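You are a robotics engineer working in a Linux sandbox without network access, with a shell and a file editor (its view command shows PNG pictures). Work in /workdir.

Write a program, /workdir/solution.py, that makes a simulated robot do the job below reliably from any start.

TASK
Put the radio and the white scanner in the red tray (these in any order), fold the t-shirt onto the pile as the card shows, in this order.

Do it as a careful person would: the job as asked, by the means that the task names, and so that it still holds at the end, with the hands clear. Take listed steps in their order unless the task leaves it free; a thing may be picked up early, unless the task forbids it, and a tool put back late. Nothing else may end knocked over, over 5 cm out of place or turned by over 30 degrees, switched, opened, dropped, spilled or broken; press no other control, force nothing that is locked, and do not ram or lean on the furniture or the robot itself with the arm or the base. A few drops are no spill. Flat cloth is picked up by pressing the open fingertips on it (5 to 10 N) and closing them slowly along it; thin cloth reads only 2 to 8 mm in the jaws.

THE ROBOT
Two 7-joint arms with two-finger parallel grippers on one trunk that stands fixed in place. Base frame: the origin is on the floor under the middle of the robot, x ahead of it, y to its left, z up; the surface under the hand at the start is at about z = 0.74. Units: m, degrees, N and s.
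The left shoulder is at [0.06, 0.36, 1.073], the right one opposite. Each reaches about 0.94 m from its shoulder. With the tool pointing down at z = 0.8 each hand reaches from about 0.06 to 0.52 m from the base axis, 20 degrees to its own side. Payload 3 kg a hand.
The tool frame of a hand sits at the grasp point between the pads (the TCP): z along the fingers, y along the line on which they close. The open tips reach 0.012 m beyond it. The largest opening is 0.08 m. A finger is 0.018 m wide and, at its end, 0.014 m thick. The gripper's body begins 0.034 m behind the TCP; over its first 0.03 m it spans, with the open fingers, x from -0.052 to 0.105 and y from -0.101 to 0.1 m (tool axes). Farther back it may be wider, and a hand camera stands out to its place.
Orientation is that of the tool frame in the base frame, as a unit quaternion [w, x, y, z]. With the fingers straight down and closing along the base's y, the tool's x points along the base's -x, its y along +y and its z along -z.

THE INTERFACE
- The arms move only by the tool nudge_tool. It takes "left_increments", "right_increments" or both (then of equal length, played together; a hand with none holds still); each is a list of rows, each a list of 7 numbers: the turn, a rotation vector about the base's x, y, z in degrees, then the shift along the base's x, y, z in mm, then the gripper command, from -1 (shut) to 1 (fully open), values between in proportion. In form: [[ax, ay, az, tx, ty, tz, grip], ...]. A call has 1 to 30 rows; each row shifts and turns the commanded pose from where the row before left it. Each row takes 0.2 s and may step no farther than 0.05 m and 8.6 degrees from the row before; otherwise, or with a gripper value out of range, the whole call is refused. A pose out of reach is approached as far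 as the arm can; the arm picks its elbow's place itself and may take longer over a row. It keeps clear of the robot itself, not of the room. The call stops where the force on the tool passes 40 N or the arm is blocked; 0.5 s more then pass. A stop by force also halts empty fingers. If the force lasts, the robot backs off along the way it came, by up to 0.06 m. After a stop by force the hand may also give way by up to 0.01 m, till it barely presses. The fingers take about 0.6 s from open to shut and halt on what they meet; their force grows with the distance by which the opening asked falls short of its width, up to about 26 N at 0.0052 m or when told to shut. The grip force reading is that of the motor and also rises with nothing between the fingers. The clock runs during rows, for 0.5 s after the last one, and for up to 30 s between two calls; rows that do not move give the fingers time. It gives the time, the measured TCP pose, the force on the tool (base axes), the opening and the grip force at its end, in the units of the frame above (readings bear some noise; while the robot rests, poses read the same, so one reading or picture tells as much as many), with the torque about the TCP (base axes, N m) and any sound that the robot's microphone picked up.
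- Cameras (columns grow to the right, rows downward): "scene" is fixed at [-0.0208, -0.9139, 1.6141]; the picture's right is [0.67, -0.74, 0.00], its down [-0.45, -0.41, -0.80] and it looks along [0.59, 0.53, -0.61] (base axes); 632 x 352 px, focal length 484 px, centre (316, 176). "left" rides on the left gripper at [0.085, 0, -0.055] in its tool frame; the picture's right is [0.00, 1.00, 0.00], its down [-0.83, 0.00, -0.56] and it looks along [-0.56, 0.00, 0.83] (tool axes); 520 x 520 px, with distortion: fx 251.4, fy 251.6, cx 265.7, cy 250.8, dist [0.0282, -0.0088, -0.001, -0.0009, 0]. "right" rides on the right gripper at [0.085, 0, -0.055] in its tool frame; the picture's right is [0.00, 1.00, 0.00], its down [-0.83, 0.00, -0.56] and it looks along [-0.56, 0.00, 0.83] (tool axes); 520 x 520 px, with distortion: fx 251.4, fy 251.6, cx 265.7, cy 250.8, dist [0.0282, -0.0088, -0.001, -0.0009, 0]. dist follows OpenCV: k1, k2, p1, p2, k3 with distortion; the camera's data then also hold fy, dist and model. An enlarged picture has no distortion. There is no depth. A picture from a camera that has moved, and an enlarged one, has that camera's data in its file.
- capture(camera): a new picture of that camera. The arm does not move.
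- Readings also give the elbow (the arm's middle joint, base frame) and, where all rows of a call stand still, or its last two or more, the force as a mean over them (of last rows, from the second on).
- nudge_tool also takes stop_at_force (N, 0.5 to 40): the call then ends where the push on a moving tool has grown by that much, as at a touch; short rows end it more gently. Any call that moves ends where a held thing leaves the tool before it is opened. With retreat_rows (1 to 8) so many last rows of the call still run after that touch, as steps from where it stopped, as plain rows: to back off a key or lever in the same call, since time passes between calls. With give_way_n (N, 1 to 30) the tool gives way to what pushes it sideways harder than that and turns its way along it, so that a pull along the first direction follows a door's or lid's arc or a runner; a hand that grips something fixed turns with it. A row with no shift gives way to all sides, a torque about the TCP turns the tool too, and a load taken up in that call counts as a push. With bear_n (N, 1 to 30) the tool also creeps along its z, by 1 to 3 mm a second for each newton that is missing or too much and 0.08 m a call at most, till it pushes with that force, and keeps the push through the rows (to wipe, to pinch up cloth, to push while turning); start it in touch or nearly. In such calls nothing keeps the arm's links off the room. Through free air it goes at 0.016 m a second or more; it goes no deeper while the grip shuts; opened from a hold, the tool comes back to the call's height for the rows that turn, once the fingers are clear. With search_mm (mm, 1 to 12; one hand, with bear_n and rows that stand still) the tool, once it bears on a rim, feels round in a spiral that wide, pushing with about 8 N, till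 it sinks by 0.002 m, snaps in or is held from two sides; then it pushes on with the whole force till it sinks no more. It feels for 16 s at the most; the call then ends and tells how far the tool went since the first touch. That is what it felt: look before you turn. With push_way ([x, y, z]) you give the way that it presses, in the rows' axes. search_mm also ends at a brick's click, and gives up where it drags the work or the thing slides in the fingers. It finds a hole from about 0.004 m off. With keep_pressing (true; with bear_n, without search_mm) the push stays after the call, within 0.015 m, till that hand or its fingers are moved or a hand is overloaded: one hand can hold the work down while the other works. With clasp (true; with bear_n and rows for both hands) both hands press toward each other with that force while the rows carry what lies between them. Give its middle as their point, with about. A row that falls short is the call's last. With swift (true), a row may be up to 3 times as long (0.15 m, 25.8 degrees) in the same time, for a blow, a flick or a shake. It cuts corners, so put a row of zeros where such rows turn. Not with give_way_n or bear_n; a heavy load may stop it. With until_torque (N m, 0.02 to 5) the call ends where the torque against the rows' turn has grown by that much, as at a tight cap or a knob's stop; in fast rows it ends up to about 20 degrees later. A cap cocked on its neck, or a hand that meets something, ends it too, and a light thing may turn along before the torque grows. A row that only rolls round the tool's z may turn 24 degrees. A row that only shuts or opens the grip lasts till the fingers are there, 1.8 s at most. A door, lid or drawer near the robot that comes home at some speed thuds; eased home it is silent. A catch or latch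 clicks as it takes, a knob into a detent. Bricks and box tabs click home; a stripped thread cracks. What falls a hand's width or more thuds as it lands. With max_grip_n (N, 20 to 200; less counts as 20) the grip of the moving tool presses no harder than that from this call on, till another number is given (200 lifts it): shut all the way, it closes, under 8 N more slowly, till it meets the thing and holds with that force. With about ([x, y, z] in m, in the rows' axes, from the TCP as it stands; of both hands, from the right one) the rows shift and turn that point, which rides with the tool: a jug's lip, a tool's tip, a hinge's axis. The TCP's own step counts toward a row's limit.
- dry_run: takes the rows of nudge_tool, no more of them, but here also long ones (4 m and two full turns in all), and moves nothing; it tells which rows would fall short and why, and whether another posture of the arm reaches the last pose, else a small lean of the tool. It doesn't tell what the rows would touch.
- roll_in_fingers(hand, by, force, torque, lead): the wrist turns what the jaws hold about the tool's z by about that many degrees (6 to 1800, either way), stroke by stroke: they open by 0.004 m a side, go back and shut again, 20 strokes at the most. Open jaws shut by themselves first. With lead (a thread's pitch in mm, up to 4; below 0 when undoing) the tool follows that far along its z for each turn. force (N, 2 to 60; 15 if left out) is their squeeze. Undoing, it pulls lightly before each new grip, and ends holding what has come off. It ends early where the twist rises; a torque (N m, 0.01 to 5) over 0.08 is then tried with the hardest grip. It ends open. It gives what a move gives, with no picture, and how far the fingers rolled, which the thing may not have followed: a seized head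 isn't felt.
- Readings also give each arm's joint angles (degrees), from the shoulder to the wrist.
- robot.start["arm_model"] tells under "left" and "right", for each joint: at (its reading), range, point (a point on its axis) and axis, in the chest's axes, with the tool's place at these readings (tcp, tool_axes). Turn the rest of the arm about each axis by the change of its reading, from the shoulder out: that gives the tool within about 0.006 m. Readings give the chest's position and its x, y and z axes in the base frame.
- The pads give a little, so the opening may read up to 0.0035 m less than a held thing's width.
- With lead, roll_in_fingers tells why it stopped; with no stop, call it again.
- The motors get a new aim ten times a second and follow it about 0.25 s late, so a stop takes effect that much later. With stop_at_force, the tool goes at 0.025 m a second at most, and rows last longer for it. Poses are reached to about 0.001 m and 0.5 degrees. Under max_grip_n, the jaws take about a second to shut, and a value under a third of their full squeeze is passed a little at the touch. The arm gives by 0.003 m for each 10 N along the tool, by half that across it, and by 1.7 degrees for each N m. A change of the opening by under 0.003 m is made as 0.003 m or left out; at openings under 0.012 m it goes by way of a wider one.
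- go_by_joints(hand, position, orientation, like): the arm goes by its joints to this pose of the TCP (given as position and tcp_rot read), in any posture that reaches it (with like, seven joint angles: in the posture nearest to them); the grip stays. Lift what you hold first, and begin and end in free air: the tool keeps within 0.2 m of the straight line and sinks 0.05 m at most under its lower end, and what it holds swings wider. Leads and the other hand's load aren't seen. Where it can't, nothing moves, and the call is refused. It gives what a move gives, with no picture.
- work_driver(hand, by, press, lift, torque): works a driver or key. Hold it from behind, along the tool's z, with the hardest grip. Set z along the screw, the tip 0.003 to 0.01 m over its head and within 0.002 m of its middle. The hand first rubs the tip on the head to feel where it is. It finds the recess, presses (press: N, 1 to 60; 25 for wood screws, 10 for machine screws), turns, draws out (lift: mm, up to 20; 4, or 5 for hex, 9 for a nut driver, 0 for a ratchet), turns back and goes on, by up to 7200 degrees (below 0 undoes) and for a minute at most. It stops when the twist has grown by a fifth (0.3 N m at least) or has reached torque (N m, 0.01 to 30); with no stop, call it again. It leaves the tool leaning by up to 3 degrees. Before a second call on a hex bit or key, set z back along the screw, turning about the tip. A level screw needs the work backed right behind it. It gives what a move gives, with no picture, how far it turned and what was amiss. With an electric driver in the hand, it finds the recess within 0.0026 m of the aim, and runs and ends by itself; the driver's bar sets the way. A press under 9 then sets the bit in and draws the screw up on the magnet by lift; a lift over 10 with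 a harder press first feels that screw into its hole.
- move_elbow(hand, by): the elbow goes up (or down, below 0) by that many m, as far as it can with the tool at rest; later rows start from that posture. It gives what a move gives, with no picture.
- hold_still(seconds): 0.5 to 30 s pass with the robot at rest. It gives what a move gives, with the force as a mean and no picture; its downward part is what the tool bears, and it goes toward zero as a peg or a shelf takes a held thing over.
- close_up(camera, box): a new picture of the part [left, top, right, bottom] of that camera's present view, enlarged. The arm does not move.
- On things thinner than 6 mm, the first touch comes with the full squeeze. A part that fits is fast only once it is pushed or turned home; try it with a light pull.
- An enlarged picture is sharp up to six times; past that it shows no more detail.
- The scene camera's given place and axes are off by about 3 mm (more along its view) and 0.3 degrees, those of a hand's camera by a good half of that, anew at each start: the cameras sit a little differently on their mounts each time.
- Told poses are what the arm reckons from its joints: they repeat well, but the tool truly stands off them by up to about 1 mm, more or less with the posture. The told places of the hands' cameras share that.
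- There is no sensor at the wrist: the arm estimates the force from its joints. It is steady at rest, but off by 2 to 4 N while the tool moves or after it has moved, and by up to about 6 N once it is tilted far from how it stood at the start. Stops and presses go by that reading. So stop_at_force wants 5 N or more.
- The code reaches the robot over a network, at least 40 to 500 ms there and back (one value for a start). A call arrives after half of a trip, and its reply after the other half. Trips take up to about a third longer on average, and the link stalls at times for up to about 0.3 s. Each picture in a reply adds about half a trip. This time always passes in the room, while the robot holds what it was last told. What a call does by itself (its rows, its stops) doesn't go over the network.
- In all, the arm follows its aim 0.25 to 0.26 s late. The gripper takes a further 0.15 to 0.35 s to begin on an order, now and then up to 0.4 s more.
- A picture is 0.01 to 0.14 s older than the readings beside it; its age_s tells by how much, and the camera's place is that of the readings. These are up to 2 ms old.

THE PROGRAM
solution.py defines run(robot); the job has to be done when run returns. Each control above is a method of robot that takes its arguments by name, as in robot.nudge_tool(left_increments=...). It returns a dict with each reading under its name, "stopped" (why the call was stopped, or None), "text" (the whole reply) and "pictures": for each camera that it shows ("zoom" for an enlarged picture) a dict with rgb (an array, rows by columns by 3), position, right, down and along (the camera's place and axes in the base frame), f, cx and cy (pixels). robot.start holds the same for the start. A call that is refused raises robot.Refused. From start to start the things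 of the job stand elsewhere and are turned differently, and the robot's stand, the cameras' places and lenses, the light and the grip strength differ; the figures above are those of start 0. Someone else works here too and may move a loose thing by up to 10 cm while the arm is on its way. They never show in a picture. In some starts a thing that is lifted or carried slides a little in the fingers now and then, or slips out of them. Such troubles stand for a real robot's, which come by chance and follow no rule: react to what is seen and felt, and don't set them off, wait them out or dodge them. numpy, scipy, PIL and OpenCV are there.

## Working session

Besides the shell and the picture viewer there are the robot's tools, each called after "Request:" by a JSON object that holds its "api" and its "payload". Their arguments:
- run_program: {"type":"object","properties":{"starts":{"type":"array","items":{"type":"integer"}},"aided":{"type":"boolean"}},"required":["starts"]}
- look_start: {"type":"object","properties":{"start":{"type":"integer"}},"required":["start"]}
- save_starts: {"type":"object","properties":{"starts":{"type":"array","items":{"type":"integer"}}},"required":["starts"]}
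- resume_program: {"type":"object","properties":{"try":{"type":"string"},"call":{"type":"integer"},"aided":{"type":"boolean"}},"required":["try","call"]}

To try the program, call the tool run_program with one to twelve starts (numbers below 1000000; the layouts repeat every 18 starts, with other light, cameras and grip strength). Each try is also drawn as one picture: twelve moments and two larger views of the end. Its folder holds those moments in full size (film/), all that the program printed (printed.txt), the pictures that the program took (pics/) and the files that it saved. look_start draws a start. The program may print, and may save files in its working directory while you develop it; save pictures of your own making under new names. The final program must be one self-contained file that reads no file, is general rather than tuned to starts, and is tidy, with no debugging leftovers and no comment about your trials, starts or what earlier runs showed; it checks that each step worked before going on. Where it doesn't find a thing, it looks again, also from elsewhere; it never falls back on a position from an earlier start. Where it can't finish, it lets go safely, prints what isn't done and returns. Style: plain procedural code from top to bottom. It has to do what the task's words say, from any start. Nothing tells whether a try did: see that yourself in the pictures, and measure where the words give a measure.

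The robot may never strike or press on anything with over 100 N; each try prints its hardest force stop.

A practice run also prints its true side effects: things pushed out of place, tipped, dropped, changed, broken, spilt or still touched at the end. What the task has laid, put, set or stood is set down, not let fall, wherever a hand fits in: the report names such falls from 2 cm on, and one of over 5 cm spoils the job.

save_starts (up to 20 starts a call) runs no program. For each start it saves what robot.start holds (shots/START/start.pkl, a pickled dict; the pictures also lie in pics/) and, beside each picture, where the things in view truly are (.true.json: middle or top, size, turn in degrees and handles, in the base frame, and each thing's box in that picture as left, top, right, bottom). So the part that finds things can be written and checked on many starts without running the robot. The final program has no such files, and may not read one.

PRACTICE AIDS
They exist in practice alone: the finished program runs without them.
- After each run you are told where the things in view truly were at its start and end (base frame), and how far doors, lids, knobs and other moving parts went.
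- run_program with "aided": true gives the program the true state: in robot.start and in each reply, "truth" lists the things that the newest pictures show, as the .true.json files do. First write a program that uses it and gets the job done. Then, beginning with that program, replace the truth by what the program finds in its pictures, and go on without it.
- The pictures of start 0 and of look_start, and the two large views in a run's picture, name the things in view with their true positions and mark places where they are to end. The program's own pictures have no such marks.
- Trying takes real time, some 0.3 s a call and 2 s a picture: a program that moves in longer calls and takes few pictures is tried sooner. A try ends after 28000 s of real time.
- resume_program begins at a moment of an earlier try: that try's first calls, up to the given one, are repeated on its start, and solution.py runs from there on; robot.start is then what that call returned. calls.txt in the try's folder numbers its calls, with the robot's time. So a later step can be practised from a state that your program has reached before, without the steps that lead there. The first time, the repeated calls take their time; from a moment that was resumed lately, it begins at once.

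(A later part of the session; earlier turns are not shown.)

View /workdir/tmp/all_scene0.png

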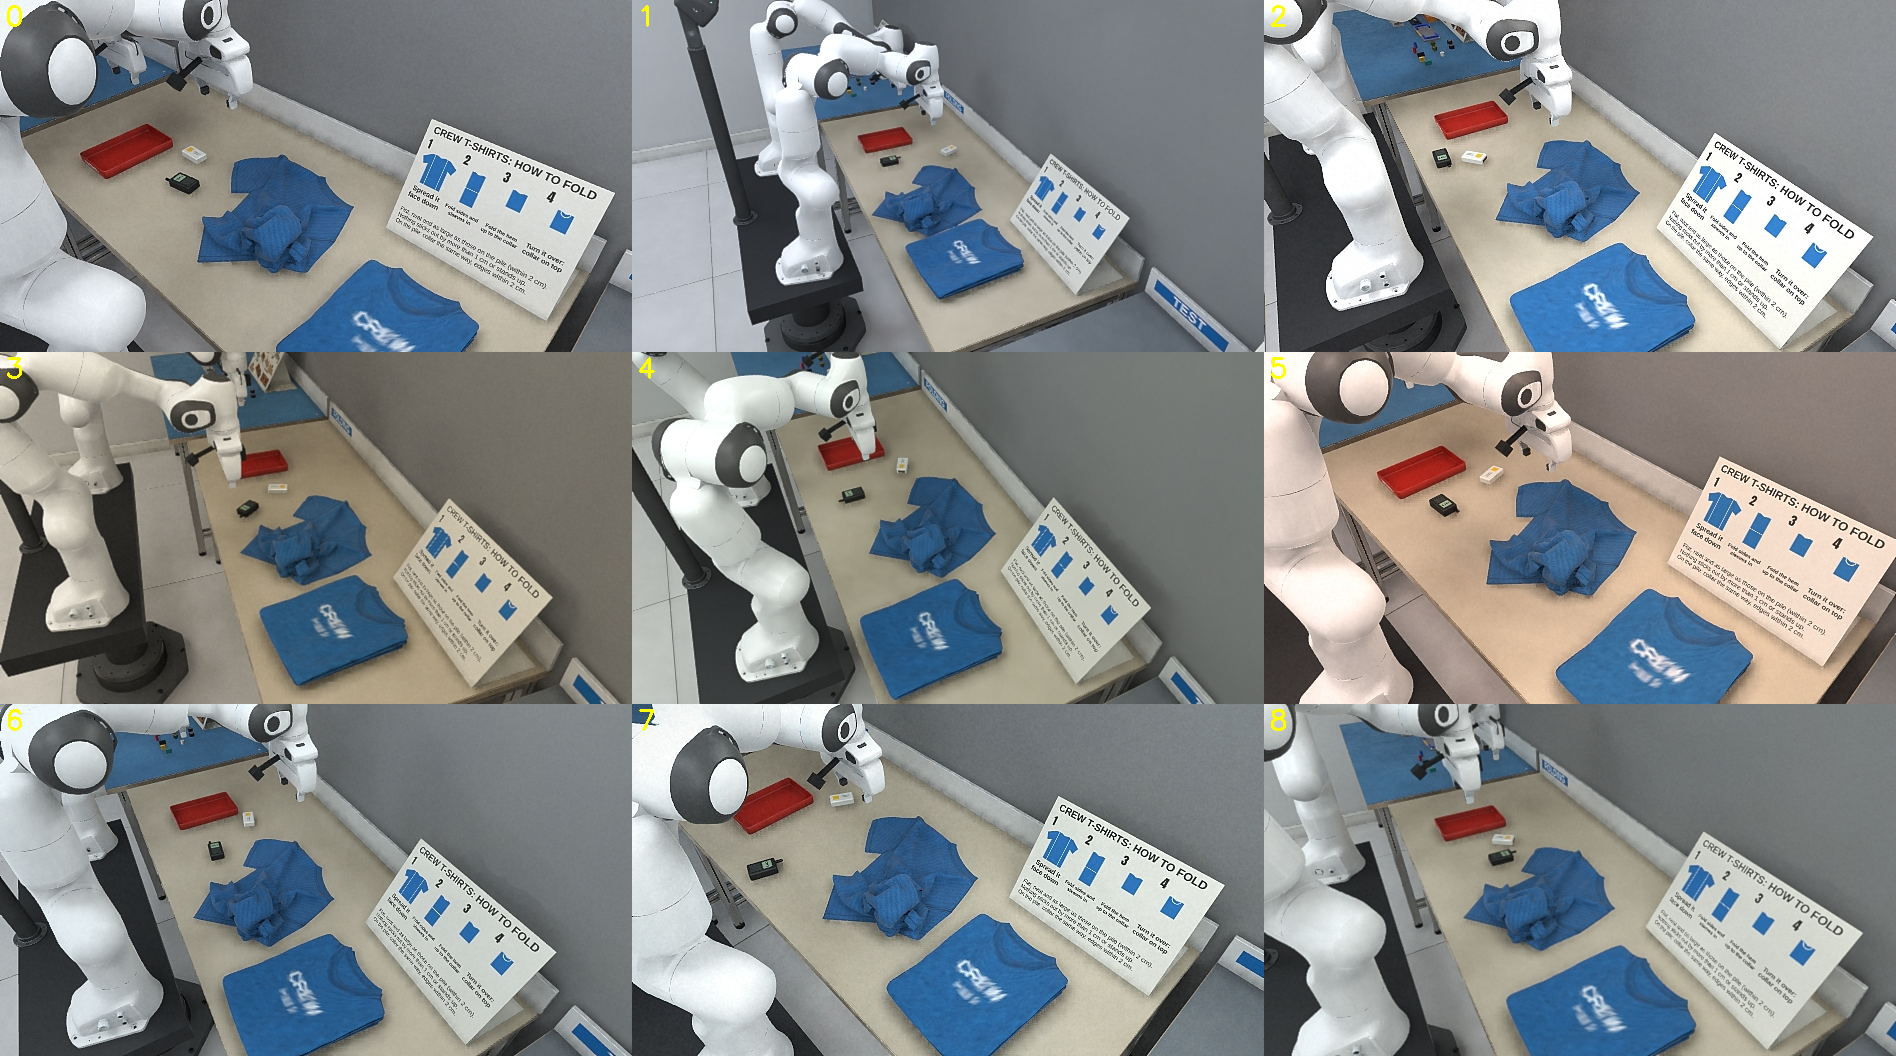

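View /workdir/tmp/all_scene1.png

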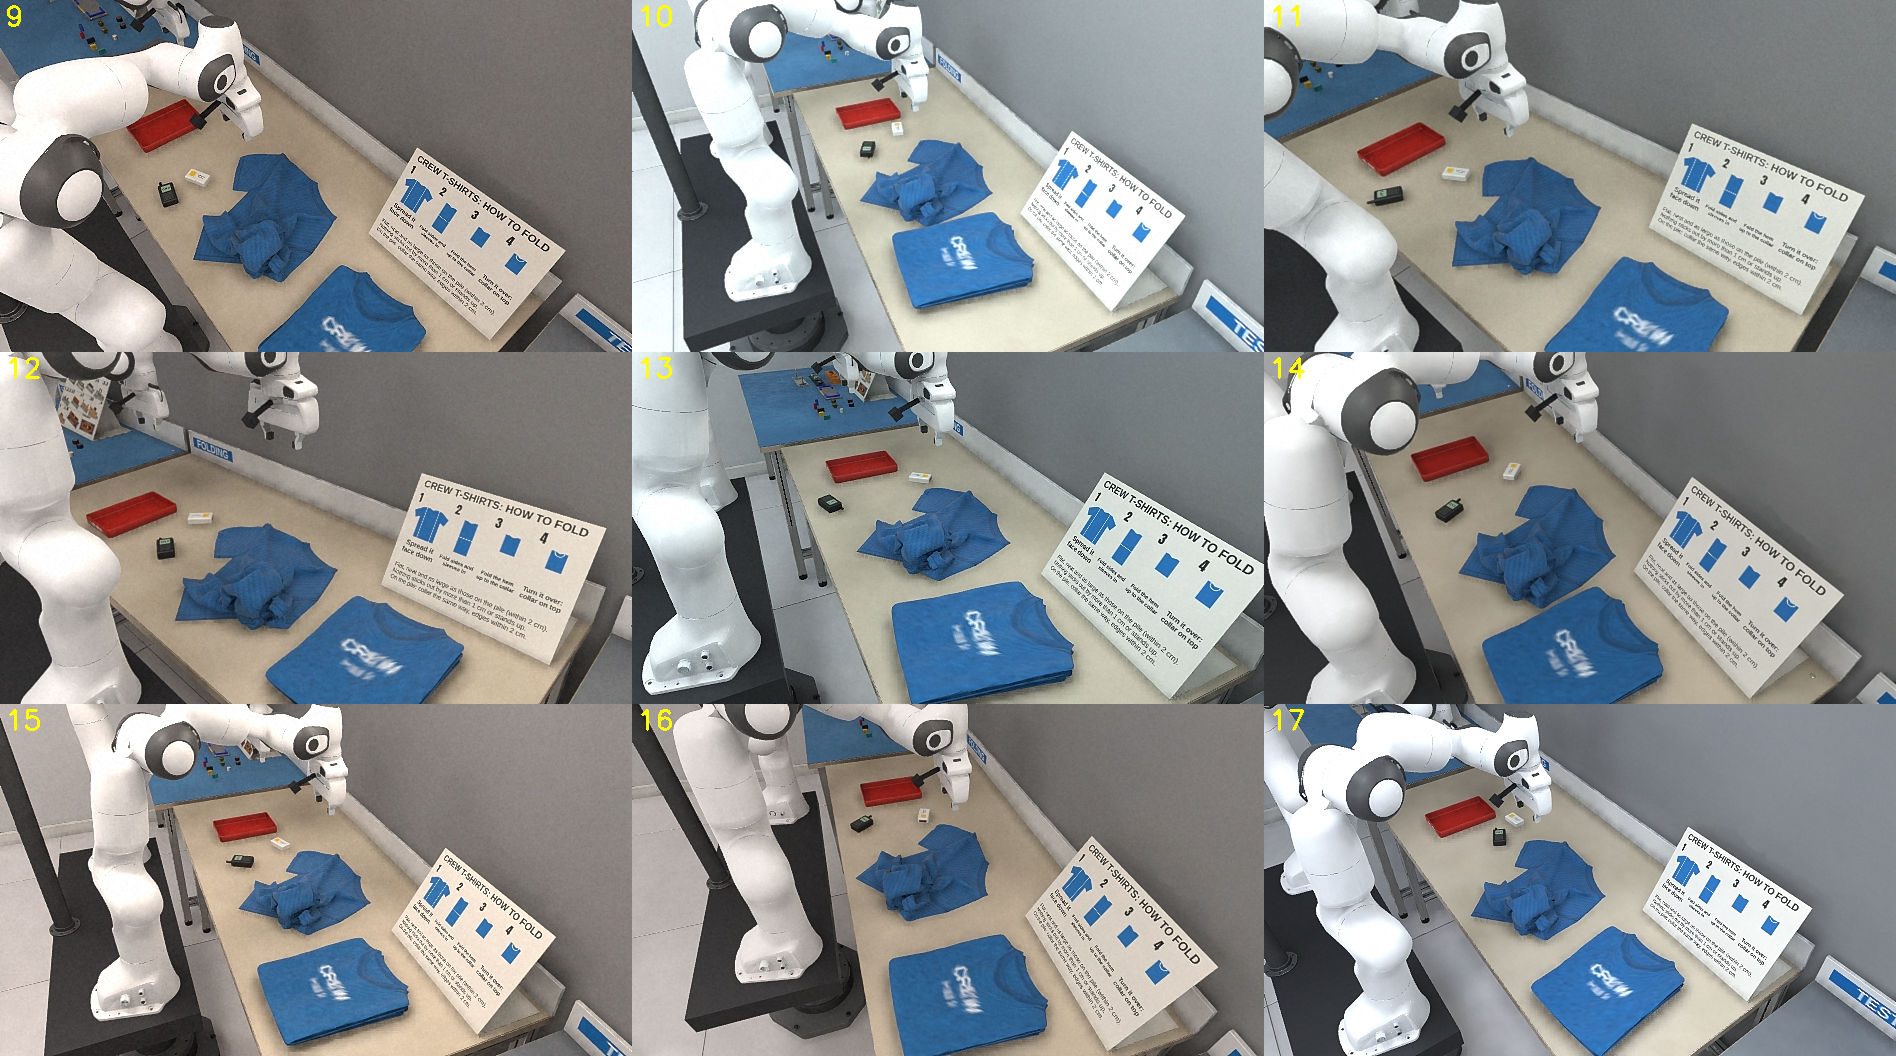

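View /workdir/tmp/all_right0.png

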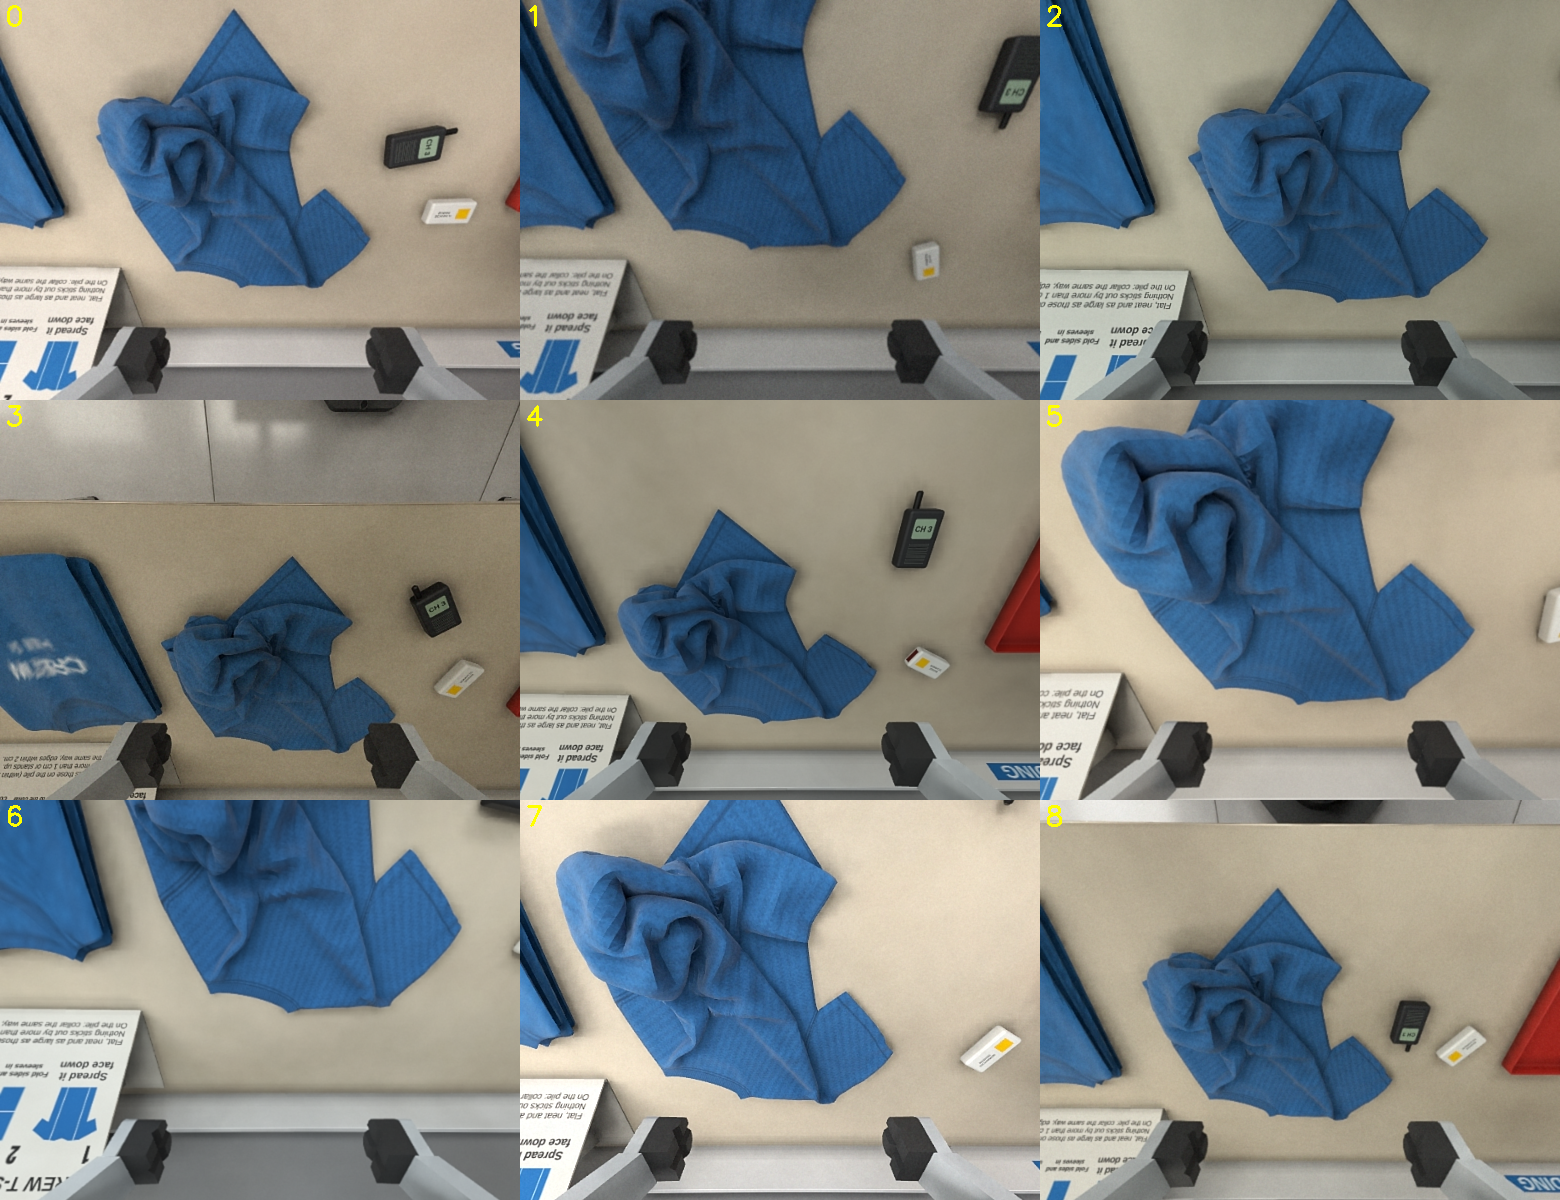

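```bash
cd /workdir; python3 -c "
import json,pickle,numpy as np
for i in range(18):
    d=pickle.load(open(f'shots/{i}/start.pkl','rb'))
    T={}
    for c in ['scene','left','right']:
        for t in json.load(open(f'shots/{i}/pics/000_{c}.true.json'))['things']:
            if 'centre' in t: T[t['name']]=t
    print(i,d['left_position'],d['right_position'],d['chest position'],d['pictures']['scene']['position'],d['pictures']['scene']['f'],d['pictures']['right']['f'])
    for k,t in T.items():
        print('    ',k,{a:b for a,b in t.items() if a not in('box','name','corners','tilt')})
"
```

```text
0 [0.5382, 0.2961, 1.0297] [0.5343, -0.1262, 1.1148] [-0.0002, -0.0, 1.073] [-0.0208 -0.9139  1.6141] 483.6 251.4
     radio {'centre': [0.536, 0.11, 0.753], 'size': [0.099, 0.048, 0.026], 'yaw': 100.0, 'foot_top_z': [0.74, 0.766]}
     white scanner {'centre': [0.646, 0.198, 0.751], 'size': [0.076, 0.042, 0.022], 'yaw': 91.0, 'foot_top_z': [0.74, 0.762]}
     blue t-shirt {'centre': [0.598, -0.207, 0.762], 'top_z': 0.852, 'own_corners': [[0.565, -0.283, 0.743], [0.381, -0.166, 0.742], [0.73, 0.066, 0.748], [0.513, -0.348, 0.741]], 'lies_open': 0.37, 'neck': [0.802, -0.24, 0.742]}
     red tray {'centre': [0.52, 0.37, 0.755], 'size': [0.15, 0.24, 0.03], 'yaw': -90.0, 'foot_top_z': [0.74, 0.77]}
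1 [0.5862, 0.3468, 1.0228] [0.5592, -0.1164, 1.0879] [-0.0001, -0.0002, 1.0731] [-0.0518 -1.6759  1.8907] 483.6 251.4
     radio {'centre': [0.487, 0.168, 0.753], 'size': [0.099, 0.048, 0.026], 'yaw': -1.0, 'foot_top_z': [0.74, 0.766]}
     white scanner {'centre': [0.767, 0.15, 0.751], 'size': [0.076, 0.042, 0.022], 'yaw': 19.0, 'foot_top_z': [0.74, 0.762]}
     blue t-shirt {'centre': [0.506, -0.213, 0.762], 'top_z': 0.852, 'own_corners': [[0.475, -0.29, 0.743], [0.289, -0.177, 0.742], [0.633, 0.062, 0.748], [0.424, -0.356, 0.741]], 'lies_open': 0.37, 'neck': [0.712, -0.243, 0.742]}
     red tray {'centre': [0.52, 0.37, 0.755], 'size': [0.15, 0.24, 0.03], 'yaw': -90.0, 'foot_top_z': [0.74, 0.77]}
2 [0.6297, 0.1119, 1.0568] [0.4998, -0.3648, 1.0632] [0.0, 0.0001, 1.0729] [ 0.0911 -1.2285  1.5995] 438.6 251.4
     radio {'centre': [0.3, 0.021, 0.753], 'size': [0.099, 0.048, 0.026], 'yaw': -95.0, 'foot_top_z': [0.74, 0.766]}
     white scanner {'centre': [0.396, -0.018, 0.751], 'size': [0.076, 0.042, 0.022], 'yaw': -47.0, 'foot_top_z': [0.74, 0.762]}
     blue t-shirt {'centre': [0.565, -0.345, 0.762], 'top_z': 0.852, 'own_corners': [[0.54, -0.424, 0.743], [0.345, -0.327, 0.742], [0.668, -0.06, 0.748], [0.495, -0.494, 0.741]], 'lies_open': 0.37, 'neck': [0.772, -0.357, 0.742]}
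     red tray {'centre': [0.47, 0.22, 0.755], 'size': [0.15, 0.24, 0.03], 'yaw': -90.0, 'foot_top_z': [0.74, 0.77]}
3 [0.6174, 0.2511, 1.0634] [0.4761, -0.3015, 1.063] [0.0, -0.0001, 1.0729] [ 0.3234 -1.5064  1.772 ] 483.6 251.4
     radio {'centre': [0.556, -0.043, 0.753], 'size': [0.099, 0.048, 0.026], 'yaw': -142.0, 'foot_top_z': [0.74, 0.766]}
     white scanner {'centre': [0.706, 0.061, 0.751], 'size': [0.076, 0.042, 0.022], 'yaw': -19.0, 'foot_top_z': [0.74, 0.762]}
     blue t-shirt {'centre': [0.701, -0.306, 0.762], 'top_z': 0.852, 'own_corners': [[0.668, -0.382, 0.743], [0.484, -0.265, 0.742], [0.834, -0.033, 0.748], [0.615, -0.447, 0.741]], 'lies_open': 0.37, 'neck': [0.905, -0.34, 0.742]}
     red tray {'centre': [0.67, 0.27, 0.755], 'size': [0.15, 0.24, 0.03], 'yaw': -90.0, 'foot_top_z': [0.74, 0.77]}
4 [0.4567, 0.3326, 1.1378] [0.4093, -0.0331, 1.0993] [-0.0001, -0.0, 1.0729] [ 0.1552 -1.1931  1.9483] 483.6 251.4
     radio {'centre': [0.388, 0.159, 0.753], 'size': [0.099, 0.048, 0.026], 'yaw': 179.0, 'foot_top_z': [0.74, 0.766]}
     white scanner {'centre': [0.627, 0.248, 0.751], 'size': [0.076, 0.042, 0.022], 'yaw': -118.0, 'foot_top_z': [0.74, 0.762]}
     blue t-shirt {'centre': [0.581, -0.14, 0.762], 'top_z': 0.852, 'own_corners': [[0.558, -0.22, 0.743], [0.36, -0.129, 0.742], [0.675, 0.148, 0.748], [0.516, -0.291, 0.741]], 'lies_open': 0.37, 'neck': [0.788, -0.146, 0.742]}
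     red tray {'centre': [0.47, 0.42, 0.755], 'size': [0.15, 0.24, 0.03], 'yaw': -90.0, 'foot_top_z': [0.74, 0.77]}
5 [0.4981, 0.2052, 1.0973] [0.6041, -0.2361, 1.0039] [-0.0001, -0.0001, 1.0732] [ 0.0072 -1.014   1.6359] 481.7 251.4
     radio {'centre': [0.477, 0.062, 0.753], 'size': [0.099, 0.048, 0.026], 'yaw': -87.0, 'foot_top_z': [0.74, 0.766]}
     white scanner {'centre': [0.673, 0.105, 0.751], 'size': [0.076, 0.042, 0.022], 'yaw': 18.0, 'foot_top_z': [0.74, 0.762]}
     blue t-shirt {'centre': [0.612, -0.291, 0.762], 'top_z': 0.852, 'own_corners': [[0.585, -0.369, 0.743], [0.393, -0.266, 0.742], [0.724, -0.009, 0.748], [0.537, -0.438, 0.741]], 'lies_open': 0.37, 'neck': [0.818, -0.31, 0.742]}
     red tray {'centre': [0.52, 0.27, 0.755], 'size': [0.15, 0.24, 0.03], 'yaw': -90.0, 'foot_top_z': [0.74, 0.77]}
6 [0.4383, 0.3087, 1.1211] [0.6, -0.2008, 1.1146] [0.0001, 0.0001, 1.0731] [ 0.2144 -1.0367  1.6503] 396.1 251.4
     radio {'centre': [0.431, 0.11, 0.753], 'size': [0.099, 0.048, 0.026], 'yaw': 81.0, 'foot_top_z': [0.74, 0.766]}
     white scanner {'centre': [0.606, 0.232, 0.751], 'size': [0.076, 0.042, 0.022], 'yaw': 73.0, 'foot_top_z': [0.74, 0.762]}
     blue t-shirt {'centre': [0.487, -0.194, 0.762], 'top_z': 0.852, 'own_corners': [[0.457, -0.272, 0.743], [0.268, -0.163, 0.742], [0.608, 0.084, 0.748], [0.408, -0.338, 0.741]], 'lies_open': 0.37, 'neck': [0.693, -0.219, 0.742]}
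     red tray {'centre': [0.47, 0.37, 0.755], 'size': [0.15, 0.24, 0.03], 'yaw': -90.0, 'foot_top_z': [0.74, 0.77]}
7 [0.5728, 0.2989, 1.059] [0.5544, -0.1003, 1.0441] [-0.0, -0.0001, 1.073] [ 0.0468 -0.9274  1.7251] 483.6 251.4
     radio {'centre': [0.361, 0.122, 0.753], 'size': [0.099, 0.048, 0.026], 'yaw': -20.0, 'foot_top_z': [0.74, 0.766]}
     white scanner {'centre': [0.706, 0.235, 0.751], 'size': [0.076, 0.042, 0.022], 'yaw': 152.0, 'foot_top_z': [0.74, 0.762]}
     blue t-shirt {'centre': [0.585, -0.193, 0.762], 'top_z': 0.852, 'own_corners': [[0.547, -0.267, 0.742], [0.372, -0.136, 0.742], [0.738, 0.069, 0.748], [0.49, -0.327, 0.741]], 'lies_open': 0.37, 'neck': [0.787, -0.242, 0.742]}
     red tray {'centre': [0.52, 0.37, 0.755], 'size': [0.15, 0.24, 0.03], 'yaw': -90.0, 'foot_top_z': [0.74, 0.77]}
8 [0.6087, 0.3359, 1.0447] [0.4078, -0.049, 1.1003] [-0.0, -0.0001, 1.073] [ 0.1892 -1.0238  1.5404] 418.4 251.4
     radio {'centre': [0.546, 0.135, 0.753], 'size': [0.099, 0.048, 0.026], 'yaw': -3.0, 'foot_top_z': [0.74, 0.766]}
     white scanner {'centre': [0.587, 0.245, 0.751], 'size': [0.076, 0.042, 0.022], 'yaw': -35.0, 'foot_top_z': [0.74, 0.762]}
     blue t-shirt {'centre': [0.549, -0.141, 0.762], 'top_z': 0.852, 'own_corners': [[0.512, -0.215, 0.743], [0.335, -0.088, 0.742], [0.697, 0.124, 0.748], [0.456, -0.277, 0.741]], 'lies_open': 0.37, 'neck': [0.751, -0.186, 0.742]}
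     red tray {'centre': [0.52, 0.42, 0.755], 'size': [0.15, 0.24, 0.03], 'yaw': -90.0, 'foot_top_z': [0.74, 0.77]}
9 [0.5639, 0.3201, 1.1055] [0.4996, -0.1338, 1.0917] [0.0001, 0.0001, 1.073] [ 0.1354 -0.8826  1.8299] 435.4 251.4
     radio {'centre': [0.328, 0.083, 0.753], 'size': [0.099, 0.048, 0.026], 'yaw': 75.0, 'foot_top_z': [0.74, 0.766]}
     white scanner {'centre': [0.434, 0.077, 0.751], 'size': [0.076, 0.042, 0.022], 'yaw': 115.0, 'foot_top_z': [0.74, 0.762]}
     blue t-shirt {'centre': [0.489, -0.215, 0.762], 'top_z': 0.852, 'own_corners': [[0.457, -0.292, 0.743], [0.272, -0.177, 0.742], [0.618, 0.059, 0.748], [0.406, -0.357, 0.741]], 'lies_open': 0.37, 'neck': [0.694, -0.246, 0.742]}
     red tray {'centre': [0.47, 0.37, 0.755], 'size': [0.15, 0.24, 0.03], 'yaw': -90.0, 'foot_top_z': [0.74, 0.77]}
10 [0.5553, 0.3956, 1.0374] [0.518, -0.1546, 1.0632] [0.0, 0.0001, 1.073] [ 0.0807 -1.3854  1.7333] 483.6 251.4
     radio {'centre': [0.434, 0.099, 0.753], 'size': [0.099, 0.048, 0.026], 'yaw': -116.0, 'foot_top_z': [0.74, 0.766]}
     white scanner {'centre': [0.591, 0.206, 0.751], 'size': [0.076, 0.042, 0.022], 'yaw': 76.0, 'foot_top_z': [0.74, 0.762]}
     blue t-shirt {'centre': [0.547, -0.195, 0.762], 'top_z': 0.852, 'own_corners': [[0.516, -0.272, 0.743], [0.329, -0.161, 0.742], [0.671, 0.082, 0.748], [0.466, -0.339, 0.741]], 'lies_open': 0.37, 'neck': [0.752, -0.222, 0.742]}
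     red tray {'centre': [0.52, 0.37, 0.755], 'size': [0.15, 0.24, 0.03], 'yaw': -90.0, 'foot_top_z': [0.74, 0.77]}
11 [0.5613, 0.1807, 1.0789] [0.4731, -0.296, 1.0709] [0.0002, -0.0001, 1.0729] [-0.1004 -1.0753  1.6767] 483.6 251.4
     radio {'centre': [0.303, 0.048, 0.753], 'size': [0.099, 0.048, 0.026], 'yaw': 151.0, 'foot_top_z': [0.74, 0.766]}
     white scanner {'centre': [0.507, -0.018, 0.751], 'size': [0.076, 0.042, 0.022], 'yaw': 122.0, 'foot_top_z': [0.74, 0.762]}
     blue t-shirt {'centre': [0.497, -0.335, 0.762], 'top_z': 0.852, 'own_corners': [[0.467, -0.412, 0.743], [0.279, -0.302, 0.742], [0.619, -0.057, 0.748], [0.417, -0.479, 0.741]], 'lies_open': 0.37, 'neck': [0.703, -0.361, 0.742]}
     red tray {'centre': [0.47, 0.22, 0.755], 'size': [0.15, 0.24, 0.03], 'yaw': -90.0, 'foot_top_z': [0.74, 0.77]}
12 [0.5746, 0.2575, 1.0326] [0.6141, -0.2982, 1.1044] [0.0, 0.0, 1.0731] [-0.1257 -1.1025  1.4902] 483.6 251.4
     radio {'centre': [0.434, 0.019, 0.753], 'size': [0.099, 0.048, 0.026], 'yaw': 60.0, 'foot_top_z': [0.74, 0.766]}
     white scanner {'centre': [0.603, 0.088, 0.751], 'size': [0.076, 0.042, 0.022], 'yaw': -44.0, 'foot_top_z': [0.74, 0.762]}
     blue t-shirt {'centre': [0.498, -0.302, 0.762], 'top_z': 0.852, 'own_corners': [[0.467, -0.379, 0.743], [0.28, -0.268, 0.742], [0.622, -0.025, 0.748], [0.417, -0.445, 0.741]], 'lies_open': 0.37, 'neck': [0.703, -0.33, 0.742]}
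     red tray {'centre': [0.47, 0.27, 0.755], 'size': [0.15, 0.24, 0.03], 'yaw': -90.0, 'foot_top_z': [0.74, 0.77]}
13 [0.5503, 0.3524, 1.0642] [0.6434, -0.1331, 1.0489] [0.0, -0.0001, 1.073] [ 0.2097 -1.1672  1.4866] 448.3 251.4
     radio {'centre': [0.402, 0.133, 0.753], 'size': [0.099, 0.048, 0.026], 'yaw': -73.0, 'foot_top_z': [0.74, 0.766]}
     white scanner {'centre': [0.737, 0.193, 0.751], 'size': [0.076, 0.042, 0.022], 'yaw': -39.0, 'foot_top_z': [0.74, 0.762]}
     blue t-shirt {'centre': [0.626, -0.174, 0.762], 'top_z': 0.852, 'own_corners': [[0.595, -0.251, 0.743], [0.409, -0.137, 0.742], [0.754, 0.101, 0.748], [0.544, -0.317, 0.741]], 'lies_open': 0.37, 'neck': [0.831, -0.204, 0.742]}
     red tray {'centre': [0.57, 0.37, 0.755], 'size': [0.15, 0.24, 0.03], 'yaw': -90.0, 'foot_top_z': [0.74, 0.77]}
14 [0.4606, 0.3121, 1.0516] [0.6644, -0.1499, 1.0871] [-0.0, -0.0, 1.073] [ 0.1955 -0.9904  1.6731] 442.9 251.4
     radio {'centre': [0.384, 0.106, 0.753], 'size': [0.099, 0.048, 0.026], 'yaw': 24.0, 'foot_top_z': [0.74, 0.766]}
     white scanner {'centre': [0.628, 0.189, 0.751], 'size': [0.076, 0.042, 0.022], 'yaw': 46.0, 'foot_top_z': [0.74, 0.762]}
     blue t-shirt {'centre': [0.527, -0.193, 0.762], 'top_z': 0.852, 'own_corners': [[0.492, -0.268, 0.743], [0.312, -0.144, 0.742], [0.671, 0.074, 0.748], [0.437, -0.331, 0.741]], 'lies_open': 0.37, 'neck': [0.731, -0.235, 0.742]}
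     red tray {'centre': [0.47, 0.37, 0.755], 'size': [0.15, 0.24, 0.03], 'yaw': -90.0, 'foot_top_z': [0.74, 0.77]}
15 [0.5734, 0.3203, 1.0935] [0.6332, -0.1689, 1.0963] [-0.0, 0.0, 1.073] [ 0.1257 -1.3732  1.7082] 483.6 251.4
     radio {'centre': [0.434, 0.164, 0.753], 'size': [0.099, 0.048, 0.026], 'yaw': 150.0, 'foot_top_z': [0.74, 0.766]}
     white scanner {'centre': [0.615, 0.234, 0.751], 'size': [0.076, 0.042, 0.022], 'yaw': 113.0, 'foot_top_z': [0.74, 0.762]}
     blue t-shirt {'centre': [0.576, -0.134, 0.762], 'top_z': 0.852, 'own_corners': [[0.548, -0.212, 0.743], [0.357, -0.106, 0.742], [0.693, 0.146, 0.748], [0.5, -0.28, 0.741]], 'lies_open': 0.37, 'neck': [0.783, -0.156, 0.742]}
     red tray {'centre': [0.52, 0.42, 0.755], 'size': [0.15, 0.24, 0.03], 'yaw': -90.0, 'foot_top_z': [0.74, 0.77]}
16 [0.5685, 0.2862, 1.0014] [0.5629, -0.1672, 1.0204] [-0.0, -0.0, 1.0731] [ 0.2624 -1.1019  1.6157] 387.7 251.4
     radio {'centre': [0.327, 0.173, 0.753], 'size': [0.099, 0.048, 0.026], 'yaw': 33.0, 'foot_top_z': [0.74, 0.766]}
     white scanner {'centre': [0.56, 0.154, 0.751], 'size': [0.076, 0.042, 0.022], 'yaw': -111.0, 'foot_top_z': [0.74, 0.762]}
     blue t-shirt {'centre': [0.464, -0.185, 0.762], 'top_z': 0.852, 'own_corners': [[0.422, -0.257, 0.743], [0.254, -0.119, 0.742], [0.628, 0.07, 0.748], [0.363, -0.315, 0.741]], 'lies_open': 0.37, 'neck': [0.663, -0.243, 0.742]}
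     red tray {'centre': [0.47, 0.37, 0.755], 'size': [0.15, 0.24, 0.03], 'yaw': -90.0, 'foot_top_z': [0.74, 0.77]}
17 [0.5647, 0.3719, 1.0422] [0.5802, -0.1786, 1.0734] [-0.0001, 0.0001, 1.0731] [ 0.0308 -1.2154  1.8415] 483.6 251.4
     radio {'centre': [0.634, 0.168, 0.753], 'size': [0.099, 0.048, 0.026], 'yaw': 61.0, 'foot_top_z': [0.74, 0.766]}
     white scanner {'centre': [0.734, 0.228, 0.751], 'size': [0.076, 0.042, 0.022], 'yaw': 96.0, 'foot_top_z': [0.74, 0.762]}
     blue t-shirt {'centre': [0.577, -0.194, 0.762], 'top_z': 0.852, 'own_corners': [[0.54, -0.268, 0.743], [0.363, -0.141, 0.742], [0.724, 0.071, 0.748], [0.485, -0.33, 0.741]], 'lies_open': 0.37, 'neck': [0.78, -0.239, 0.742]}
     red tray {'centre': [0.57, 0.37, 0.755], 'size': [0.15, 0.24, 0.03], 'yaw': -90.0, 'foot_top_z': [0.74, 0.77]}
```

```bash
cd /workdir; cat > solution.py <<'EOF'
import numpy as np, time, pickle
from scipy.spatial.transform import Rotation as Rot
def run(robot):
    s=robot.start
    t=time.time()
    r=robot.close_up(camera="scene", box=[380,110,632,330])
    print(r['text'])
    r=robot.close_up(camera="scene", box=[260,230,500,352])
    r=robot.close_up(camera="scene", box=[180,140,370,290])
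    def go(hand,p,R,cur):
        p0=np.array(cur[hand+'_position']); q=cur[hand+'_tcp_rot']; R0=Rot.from_quat([*q[1:],q[0]])
        d=(np.array(p)-p0)*1000; rv=(R*R0.inv()).as_rotvec(degrees=True)
        n=int(max(np.linalg.norm(d)/45,np.linalg.norm(rv)/8,1))+1
        t=time.time()
        r=robot.nudge_tool(**{hand+'_increments':[[*(rv/n),*(d/n),1]]*n})
        print(time.time()-t,n,r['text'],list(r['pictures']))
        return r
    D=Rot.from_quat([0,1,0,0])
    V=Rot.from_euler('y',34,degrees=True)*D
    cur=go('right',[0.52,-0.2,1.25],V,s)
    robot.capture(camera='right')
    cur=go('right',[0.52,-0.6,1.2],V,cur)
    robot.capture(camera='right')
    cur=go('left',[0.52,0.25,1.25],V,cur)
    robot.capture(camera='left')
    robot.capture(camera='scene')
    t=time.time()
    r=robot.hold_still(seconds=3)
    print(time.time()-t)
EOF
```

```text
(no output)
```

Request:
{"api": "run_program", "payload": {"starts": [0], "aided": true}}

```text
start 0: the program ran to its end; ended at 15 s after 11 calls; force stops 0; side effects: none; picture: runs/002_start0/film.png
truly, at the start (base frame, m): radio middle [0.536, 0.11, 0.753], turned 100.0 degrees; red tray top [0.52, 0.37, 0.744], turned -90.0 degrees; white scanner middle [0.646, 0.198, 0.751], turned 91.0 degrees; blue t-shirt middle [0.598, -0.207, 0.762], its own corners (two of the hem, then the upper outer ends) [[0.565, -0.283, 0.743], [0.381, -0.166, 0.742], [0.73, 0.066, 0.748], [0.513, -0.348, 0.741]], the middle of its top edge [0.802, -0.24, 0.742], 37% lying open; red tray middle [0.52, 0.37, 0.755], turned -90.0 degrees
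truly, at the end (base frame, m): radio middle [0.536, 0.11, 0.753], turned 100.0 degrees; red tray top [0.52, 0.37, 0.744], turned -90.0 degrees; white scanner middle [0.646, 0.198, 0.751], turned 91.0 degrees; blue t-shirt middle [0.598, -0.207, 0.762], its own corners (two of the hem, then the upper outer ends) [[0.565, -0.283, 0.743], [0.381, -0.166, 0.742], [0.73, 0.066, 0.748], [0.513, -0.348, 0.741]], the middle of its top edge [0.802, -0.24, 0.742], 37% lying open; folded blue t-shirt middle [0.5, -0.624, 0.769], turned -90.0 degrees
1.60 times; it has an f, cx and cy of its own
1.0884547233581543 5 clock: 3.5
left_position: [0.5385, 0.2961, 1.0296]
left_tcp_rot: [0.0, 0.0, 1.0, 0.0]
left_wrist_force: [0.5, 0.8, 0.0]
left_ft_torque: [0.06, -0.12, -0.06]
left_opening: 0.0801
left_grip_force: 0.0
left_joint angles: [3.9, -8.3, 3.7, 134.6, 0.6, 53.7, 7.2]
left_elbow: [0.0951, 0.352, 1.3979]
right_position: [0.5199, -0.1998, 1.2501]
right_tcp_rot: [-0.288, -0.001, 0.958, 0.0]
right_wrist_force: [-2.5, 0.0, 0.1]
right_ft_torque: [0.2, -0.28, -0.21]
right_opening: 0.0801
right_grip_force: 0.1
right_joint angles: [15.0, 11.2, -0.2, 75.8, 9.8, 125.2, 18.0]
right_elbow: [0.198, -0.3239, 1.3671]
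right joints allow a turn about the tool's z of: [100.0, -230.0]
chest position: [0.0, 0.0002, 1.073]
chest axes: [[1.0, -0.0001, -0.0002], [0.0001, 1.0, -0.0002], [0.0002, 0.0002, 1.0]] []
1.3360741138458252 9 clock: 6.7
left_position: [0.5383, 0.2961, 1.0295]
left_tcp_rot: [0.0, 0.0, 1.0, 0.0]
left_wrist_force: [0.0, 1.1, -1.7]
left_ft_torque: [-0.08, 0.08, 0.01]
left_opening: 0.0801
left_grip_force: 0.1
left_joint angles: [3.9, -8.3, 3.7, 134.6, 0.7, 53.7, 7.2]
left_elbow: [0.0951, 0.352, 1.3979]
right_position: [0.5191, -0.6019, 1.1998]
right_tcp_rot: [-0.296, -0.001, 0.955, 0.0]
right_wrist_force: [-0.1, -0.1, 2.9]
right_ft_torque: [0.13, -0.18, -0.1]
right_opening: 0.0801
right_grip_force: 0.0
right_joint angles: [-8.4, 15.5, -16.2, 78.7, -11.0, 117.5, -27.8]
right_elbow: [0.216, -0.406, 1.356]
right joints allow a turn about the tool's z of: [150.0, -180.0]
chest position: [-0.0002, 0.0003, 1.073]
chest axes: [[1.0, 0.0, 0.0], [0.0, 1.0, -0.0003], [0.0, 0.0003, 1.0]] []
1.3311338424682617 6 clock: 9.4
left_position: [0.5201, 0.2499, 1.2494]
left_tcp_rot: [-0.29, -0.001, 0.957, 0.0]
left_wrist_force: [-3.7, -0.7, 1.2]
left_ft_torque: [0.09, -0.51, -0.08]
left_opening: 0.0801
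left_grip_force: 0.1
left_joint angles: [5.6, 9.0, 5.2, 78.8, 6.5, 125.2, 13.2]
left_elbow: [0.189, 0.34, 1.3719]
right_position: [0.5193, -0.6015, 1.1994]
right_tcp_rot: [-0.296, 0.0, 0.955, -0.002]
right_wrist_force: [-0.2, 0.7, 0.9]
right_ft_torque: [-0.08, -0.18, -0.05]
right_opening: 0.0801
right_grip_force: 0.1
right_joint angles: [-8.3, 15.4, -16.2, 78.9, -11.1, 117.4, -27.5]
right_elbow: [0.215, -0.4061, 1.3569]
left joints allow a turn about the tool's z of: [220.0, -100.0]
chest position: [0.0, -0.0001, 1.073]
chest axes: [[1.0, -0.0001, -0.0001], [0.0001, 1.0, 0.0001], [0.0001, -0.0001, 1.0]] []
1.7434160709381104
```

```bash
cd /workdir; ls -R runs/002_start0; cat runs/002_start0/calls.txt; cat runs/002_start0/pics/*.true.json | head -c 3000
```

```text
runs/002_start0:
calls.txt
film
film.png
pics
printed.txt
solution.py

runs/002_start0/film:
00_0s.png
01_0s.png
02_7s.png
03_7s.png
04_7s.png
05_7s.png
06_10s.png
07_10s.png
08_10s.png
09_10s.png
10_15s.png
11_15s.png

runs/002_start0/pics:
000_left.json
000_left.png
000_right.json
000_right.png
000_scene.json
000_scene.png
001_zoom.json
001_zoom.png
002_zoom.json
002_zoom.png
003_zoom.json
003_zoom.png
005_right.json
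005_right.png
008_right.json
008_right.png
010_left.json
010_left.png
011_scene.json
011_scene.png
1 0.2 s close_up
2 0.8 s close_up
3 1.4 s close_up
4 3.5 s nudge_tool
5 3.9 s capture
6 6.7 s nudge_tool
7 7.0 s capture
8 9.4 s nudge_tool
9 9.8 s capture
10 10.3 s capture
11 14.3 s hold_stillcat: 'runs/002_start0/pics/*.true.json': No such file or directory
```

View /workdir/runs/002_start0/film.png

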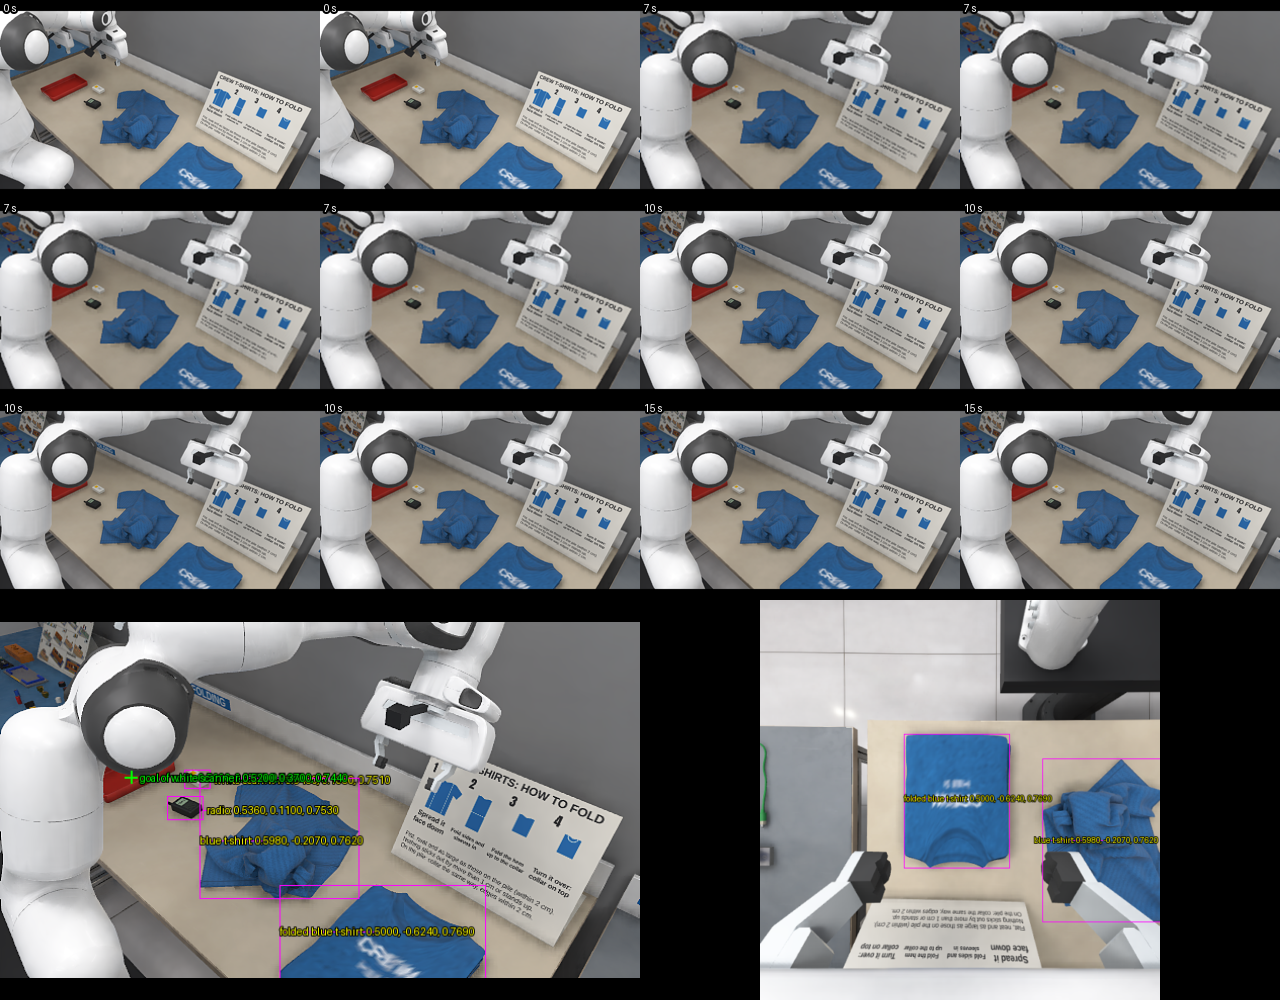

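View /workdir/runs/002_start0/pics/001_zoom.png

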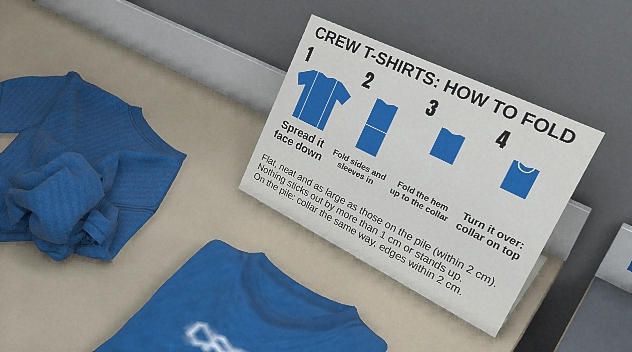

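```bash
cd /workdir; cat > vis.py <<'EOF'
import cv2, json, numpy as np
def load(path):
    d=json.load(open(path.replace('.png','.json')))
    d={k:(np.array(v) if isinstance(v,list) else v) for k,v in d.items()}
    d['rgb']=cv2.imread(path)[:,:,::-1].copy()
    return d
def project(pic,P):
    d=np.asarray(P,float)-pic['position']
    z=d@pic['along']; x=d@pic['right']/z; y=d@pic['down']/z
    if pic.get('dist') is not None:
        k1,k2,p1,p2,k3=pic['dist']; r2=np.minimum(x*x+y*y,2.5); g=1+k1*r2+k2*r2**2+k3*r2**3
        x,y=x*g+2*p1*x*y+p2*(r2+2*x*x), y*g+p1*(r2+2*y*y)+2*p2*x*y
    u=pic['f']*x+pic['cx']; v=pic.get('fy',pic['f'])*y+pic['cy']
    u=np.where(z>0.01,u,-1e4)
    return np.stack([u,v],-1)
def ortho(pic,z=0.742,x0=0.1,x1=1.1,y0=-0.9,y1=0.7,res=0.0015,grid=True):
    xs=np.arange(x1,x0,-res); ys=np.arange(y1,y0,-res)
    X,Y=np.meshgrid(xs,ys,indexing='ij')
    uv=project(pic,np.stack([X,Y,np.full_like(X,z)],-1)).astype(np.float32)
    im=cv2.remap(pic['rgb'][:,:,::-1],uv[...,0],uv[...,1],cv2.INTER_CUBIC)
    if grid:
        ov=im.copy()
        for x in np.arange(np.ceil(x0*10)/10,x1,0.1):
            r=int(round((x1-x)/res)); cv2.line(ov,(0,r),(im.shape[1],r),(0,255,255),1); cv2.putText(im,'%.1f'%x,(2,r-2),0,0.4,(0,0,255),1)
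        for y in np.arange(np.ceil(y0*10)/10,y1,0.1):
            c=int(round((y1-y)/res)); cv2.line(ov,(c,0),(c,im.shape[0]),(0,255,255),1); cv2.putText(im,'%.1f'%y,(c+2,12),0,0.4,(0,0,255),1)
        im=cv2.addWeighted(im,0.75,ov,0.25,0)
    return im
EOF
python3 -c "
from vis import *
a=ortho(load('runs/002_start0/pics/005_right.png'))
b=ortho(load('runs/002_start0/pics/010_left.png'))
c=ortho(load('runs/002_start0/pics/008_right.png'),z=0.77,x0=0.2,x1=1.0,y0=-0.95,y1=-0.3,res=0.001)
cv2.imwrite('tmp/a.png',np.vstack([a,b]));cv2.imwrite('tmp/c.png',c)
"
```

```text
(no output)
```

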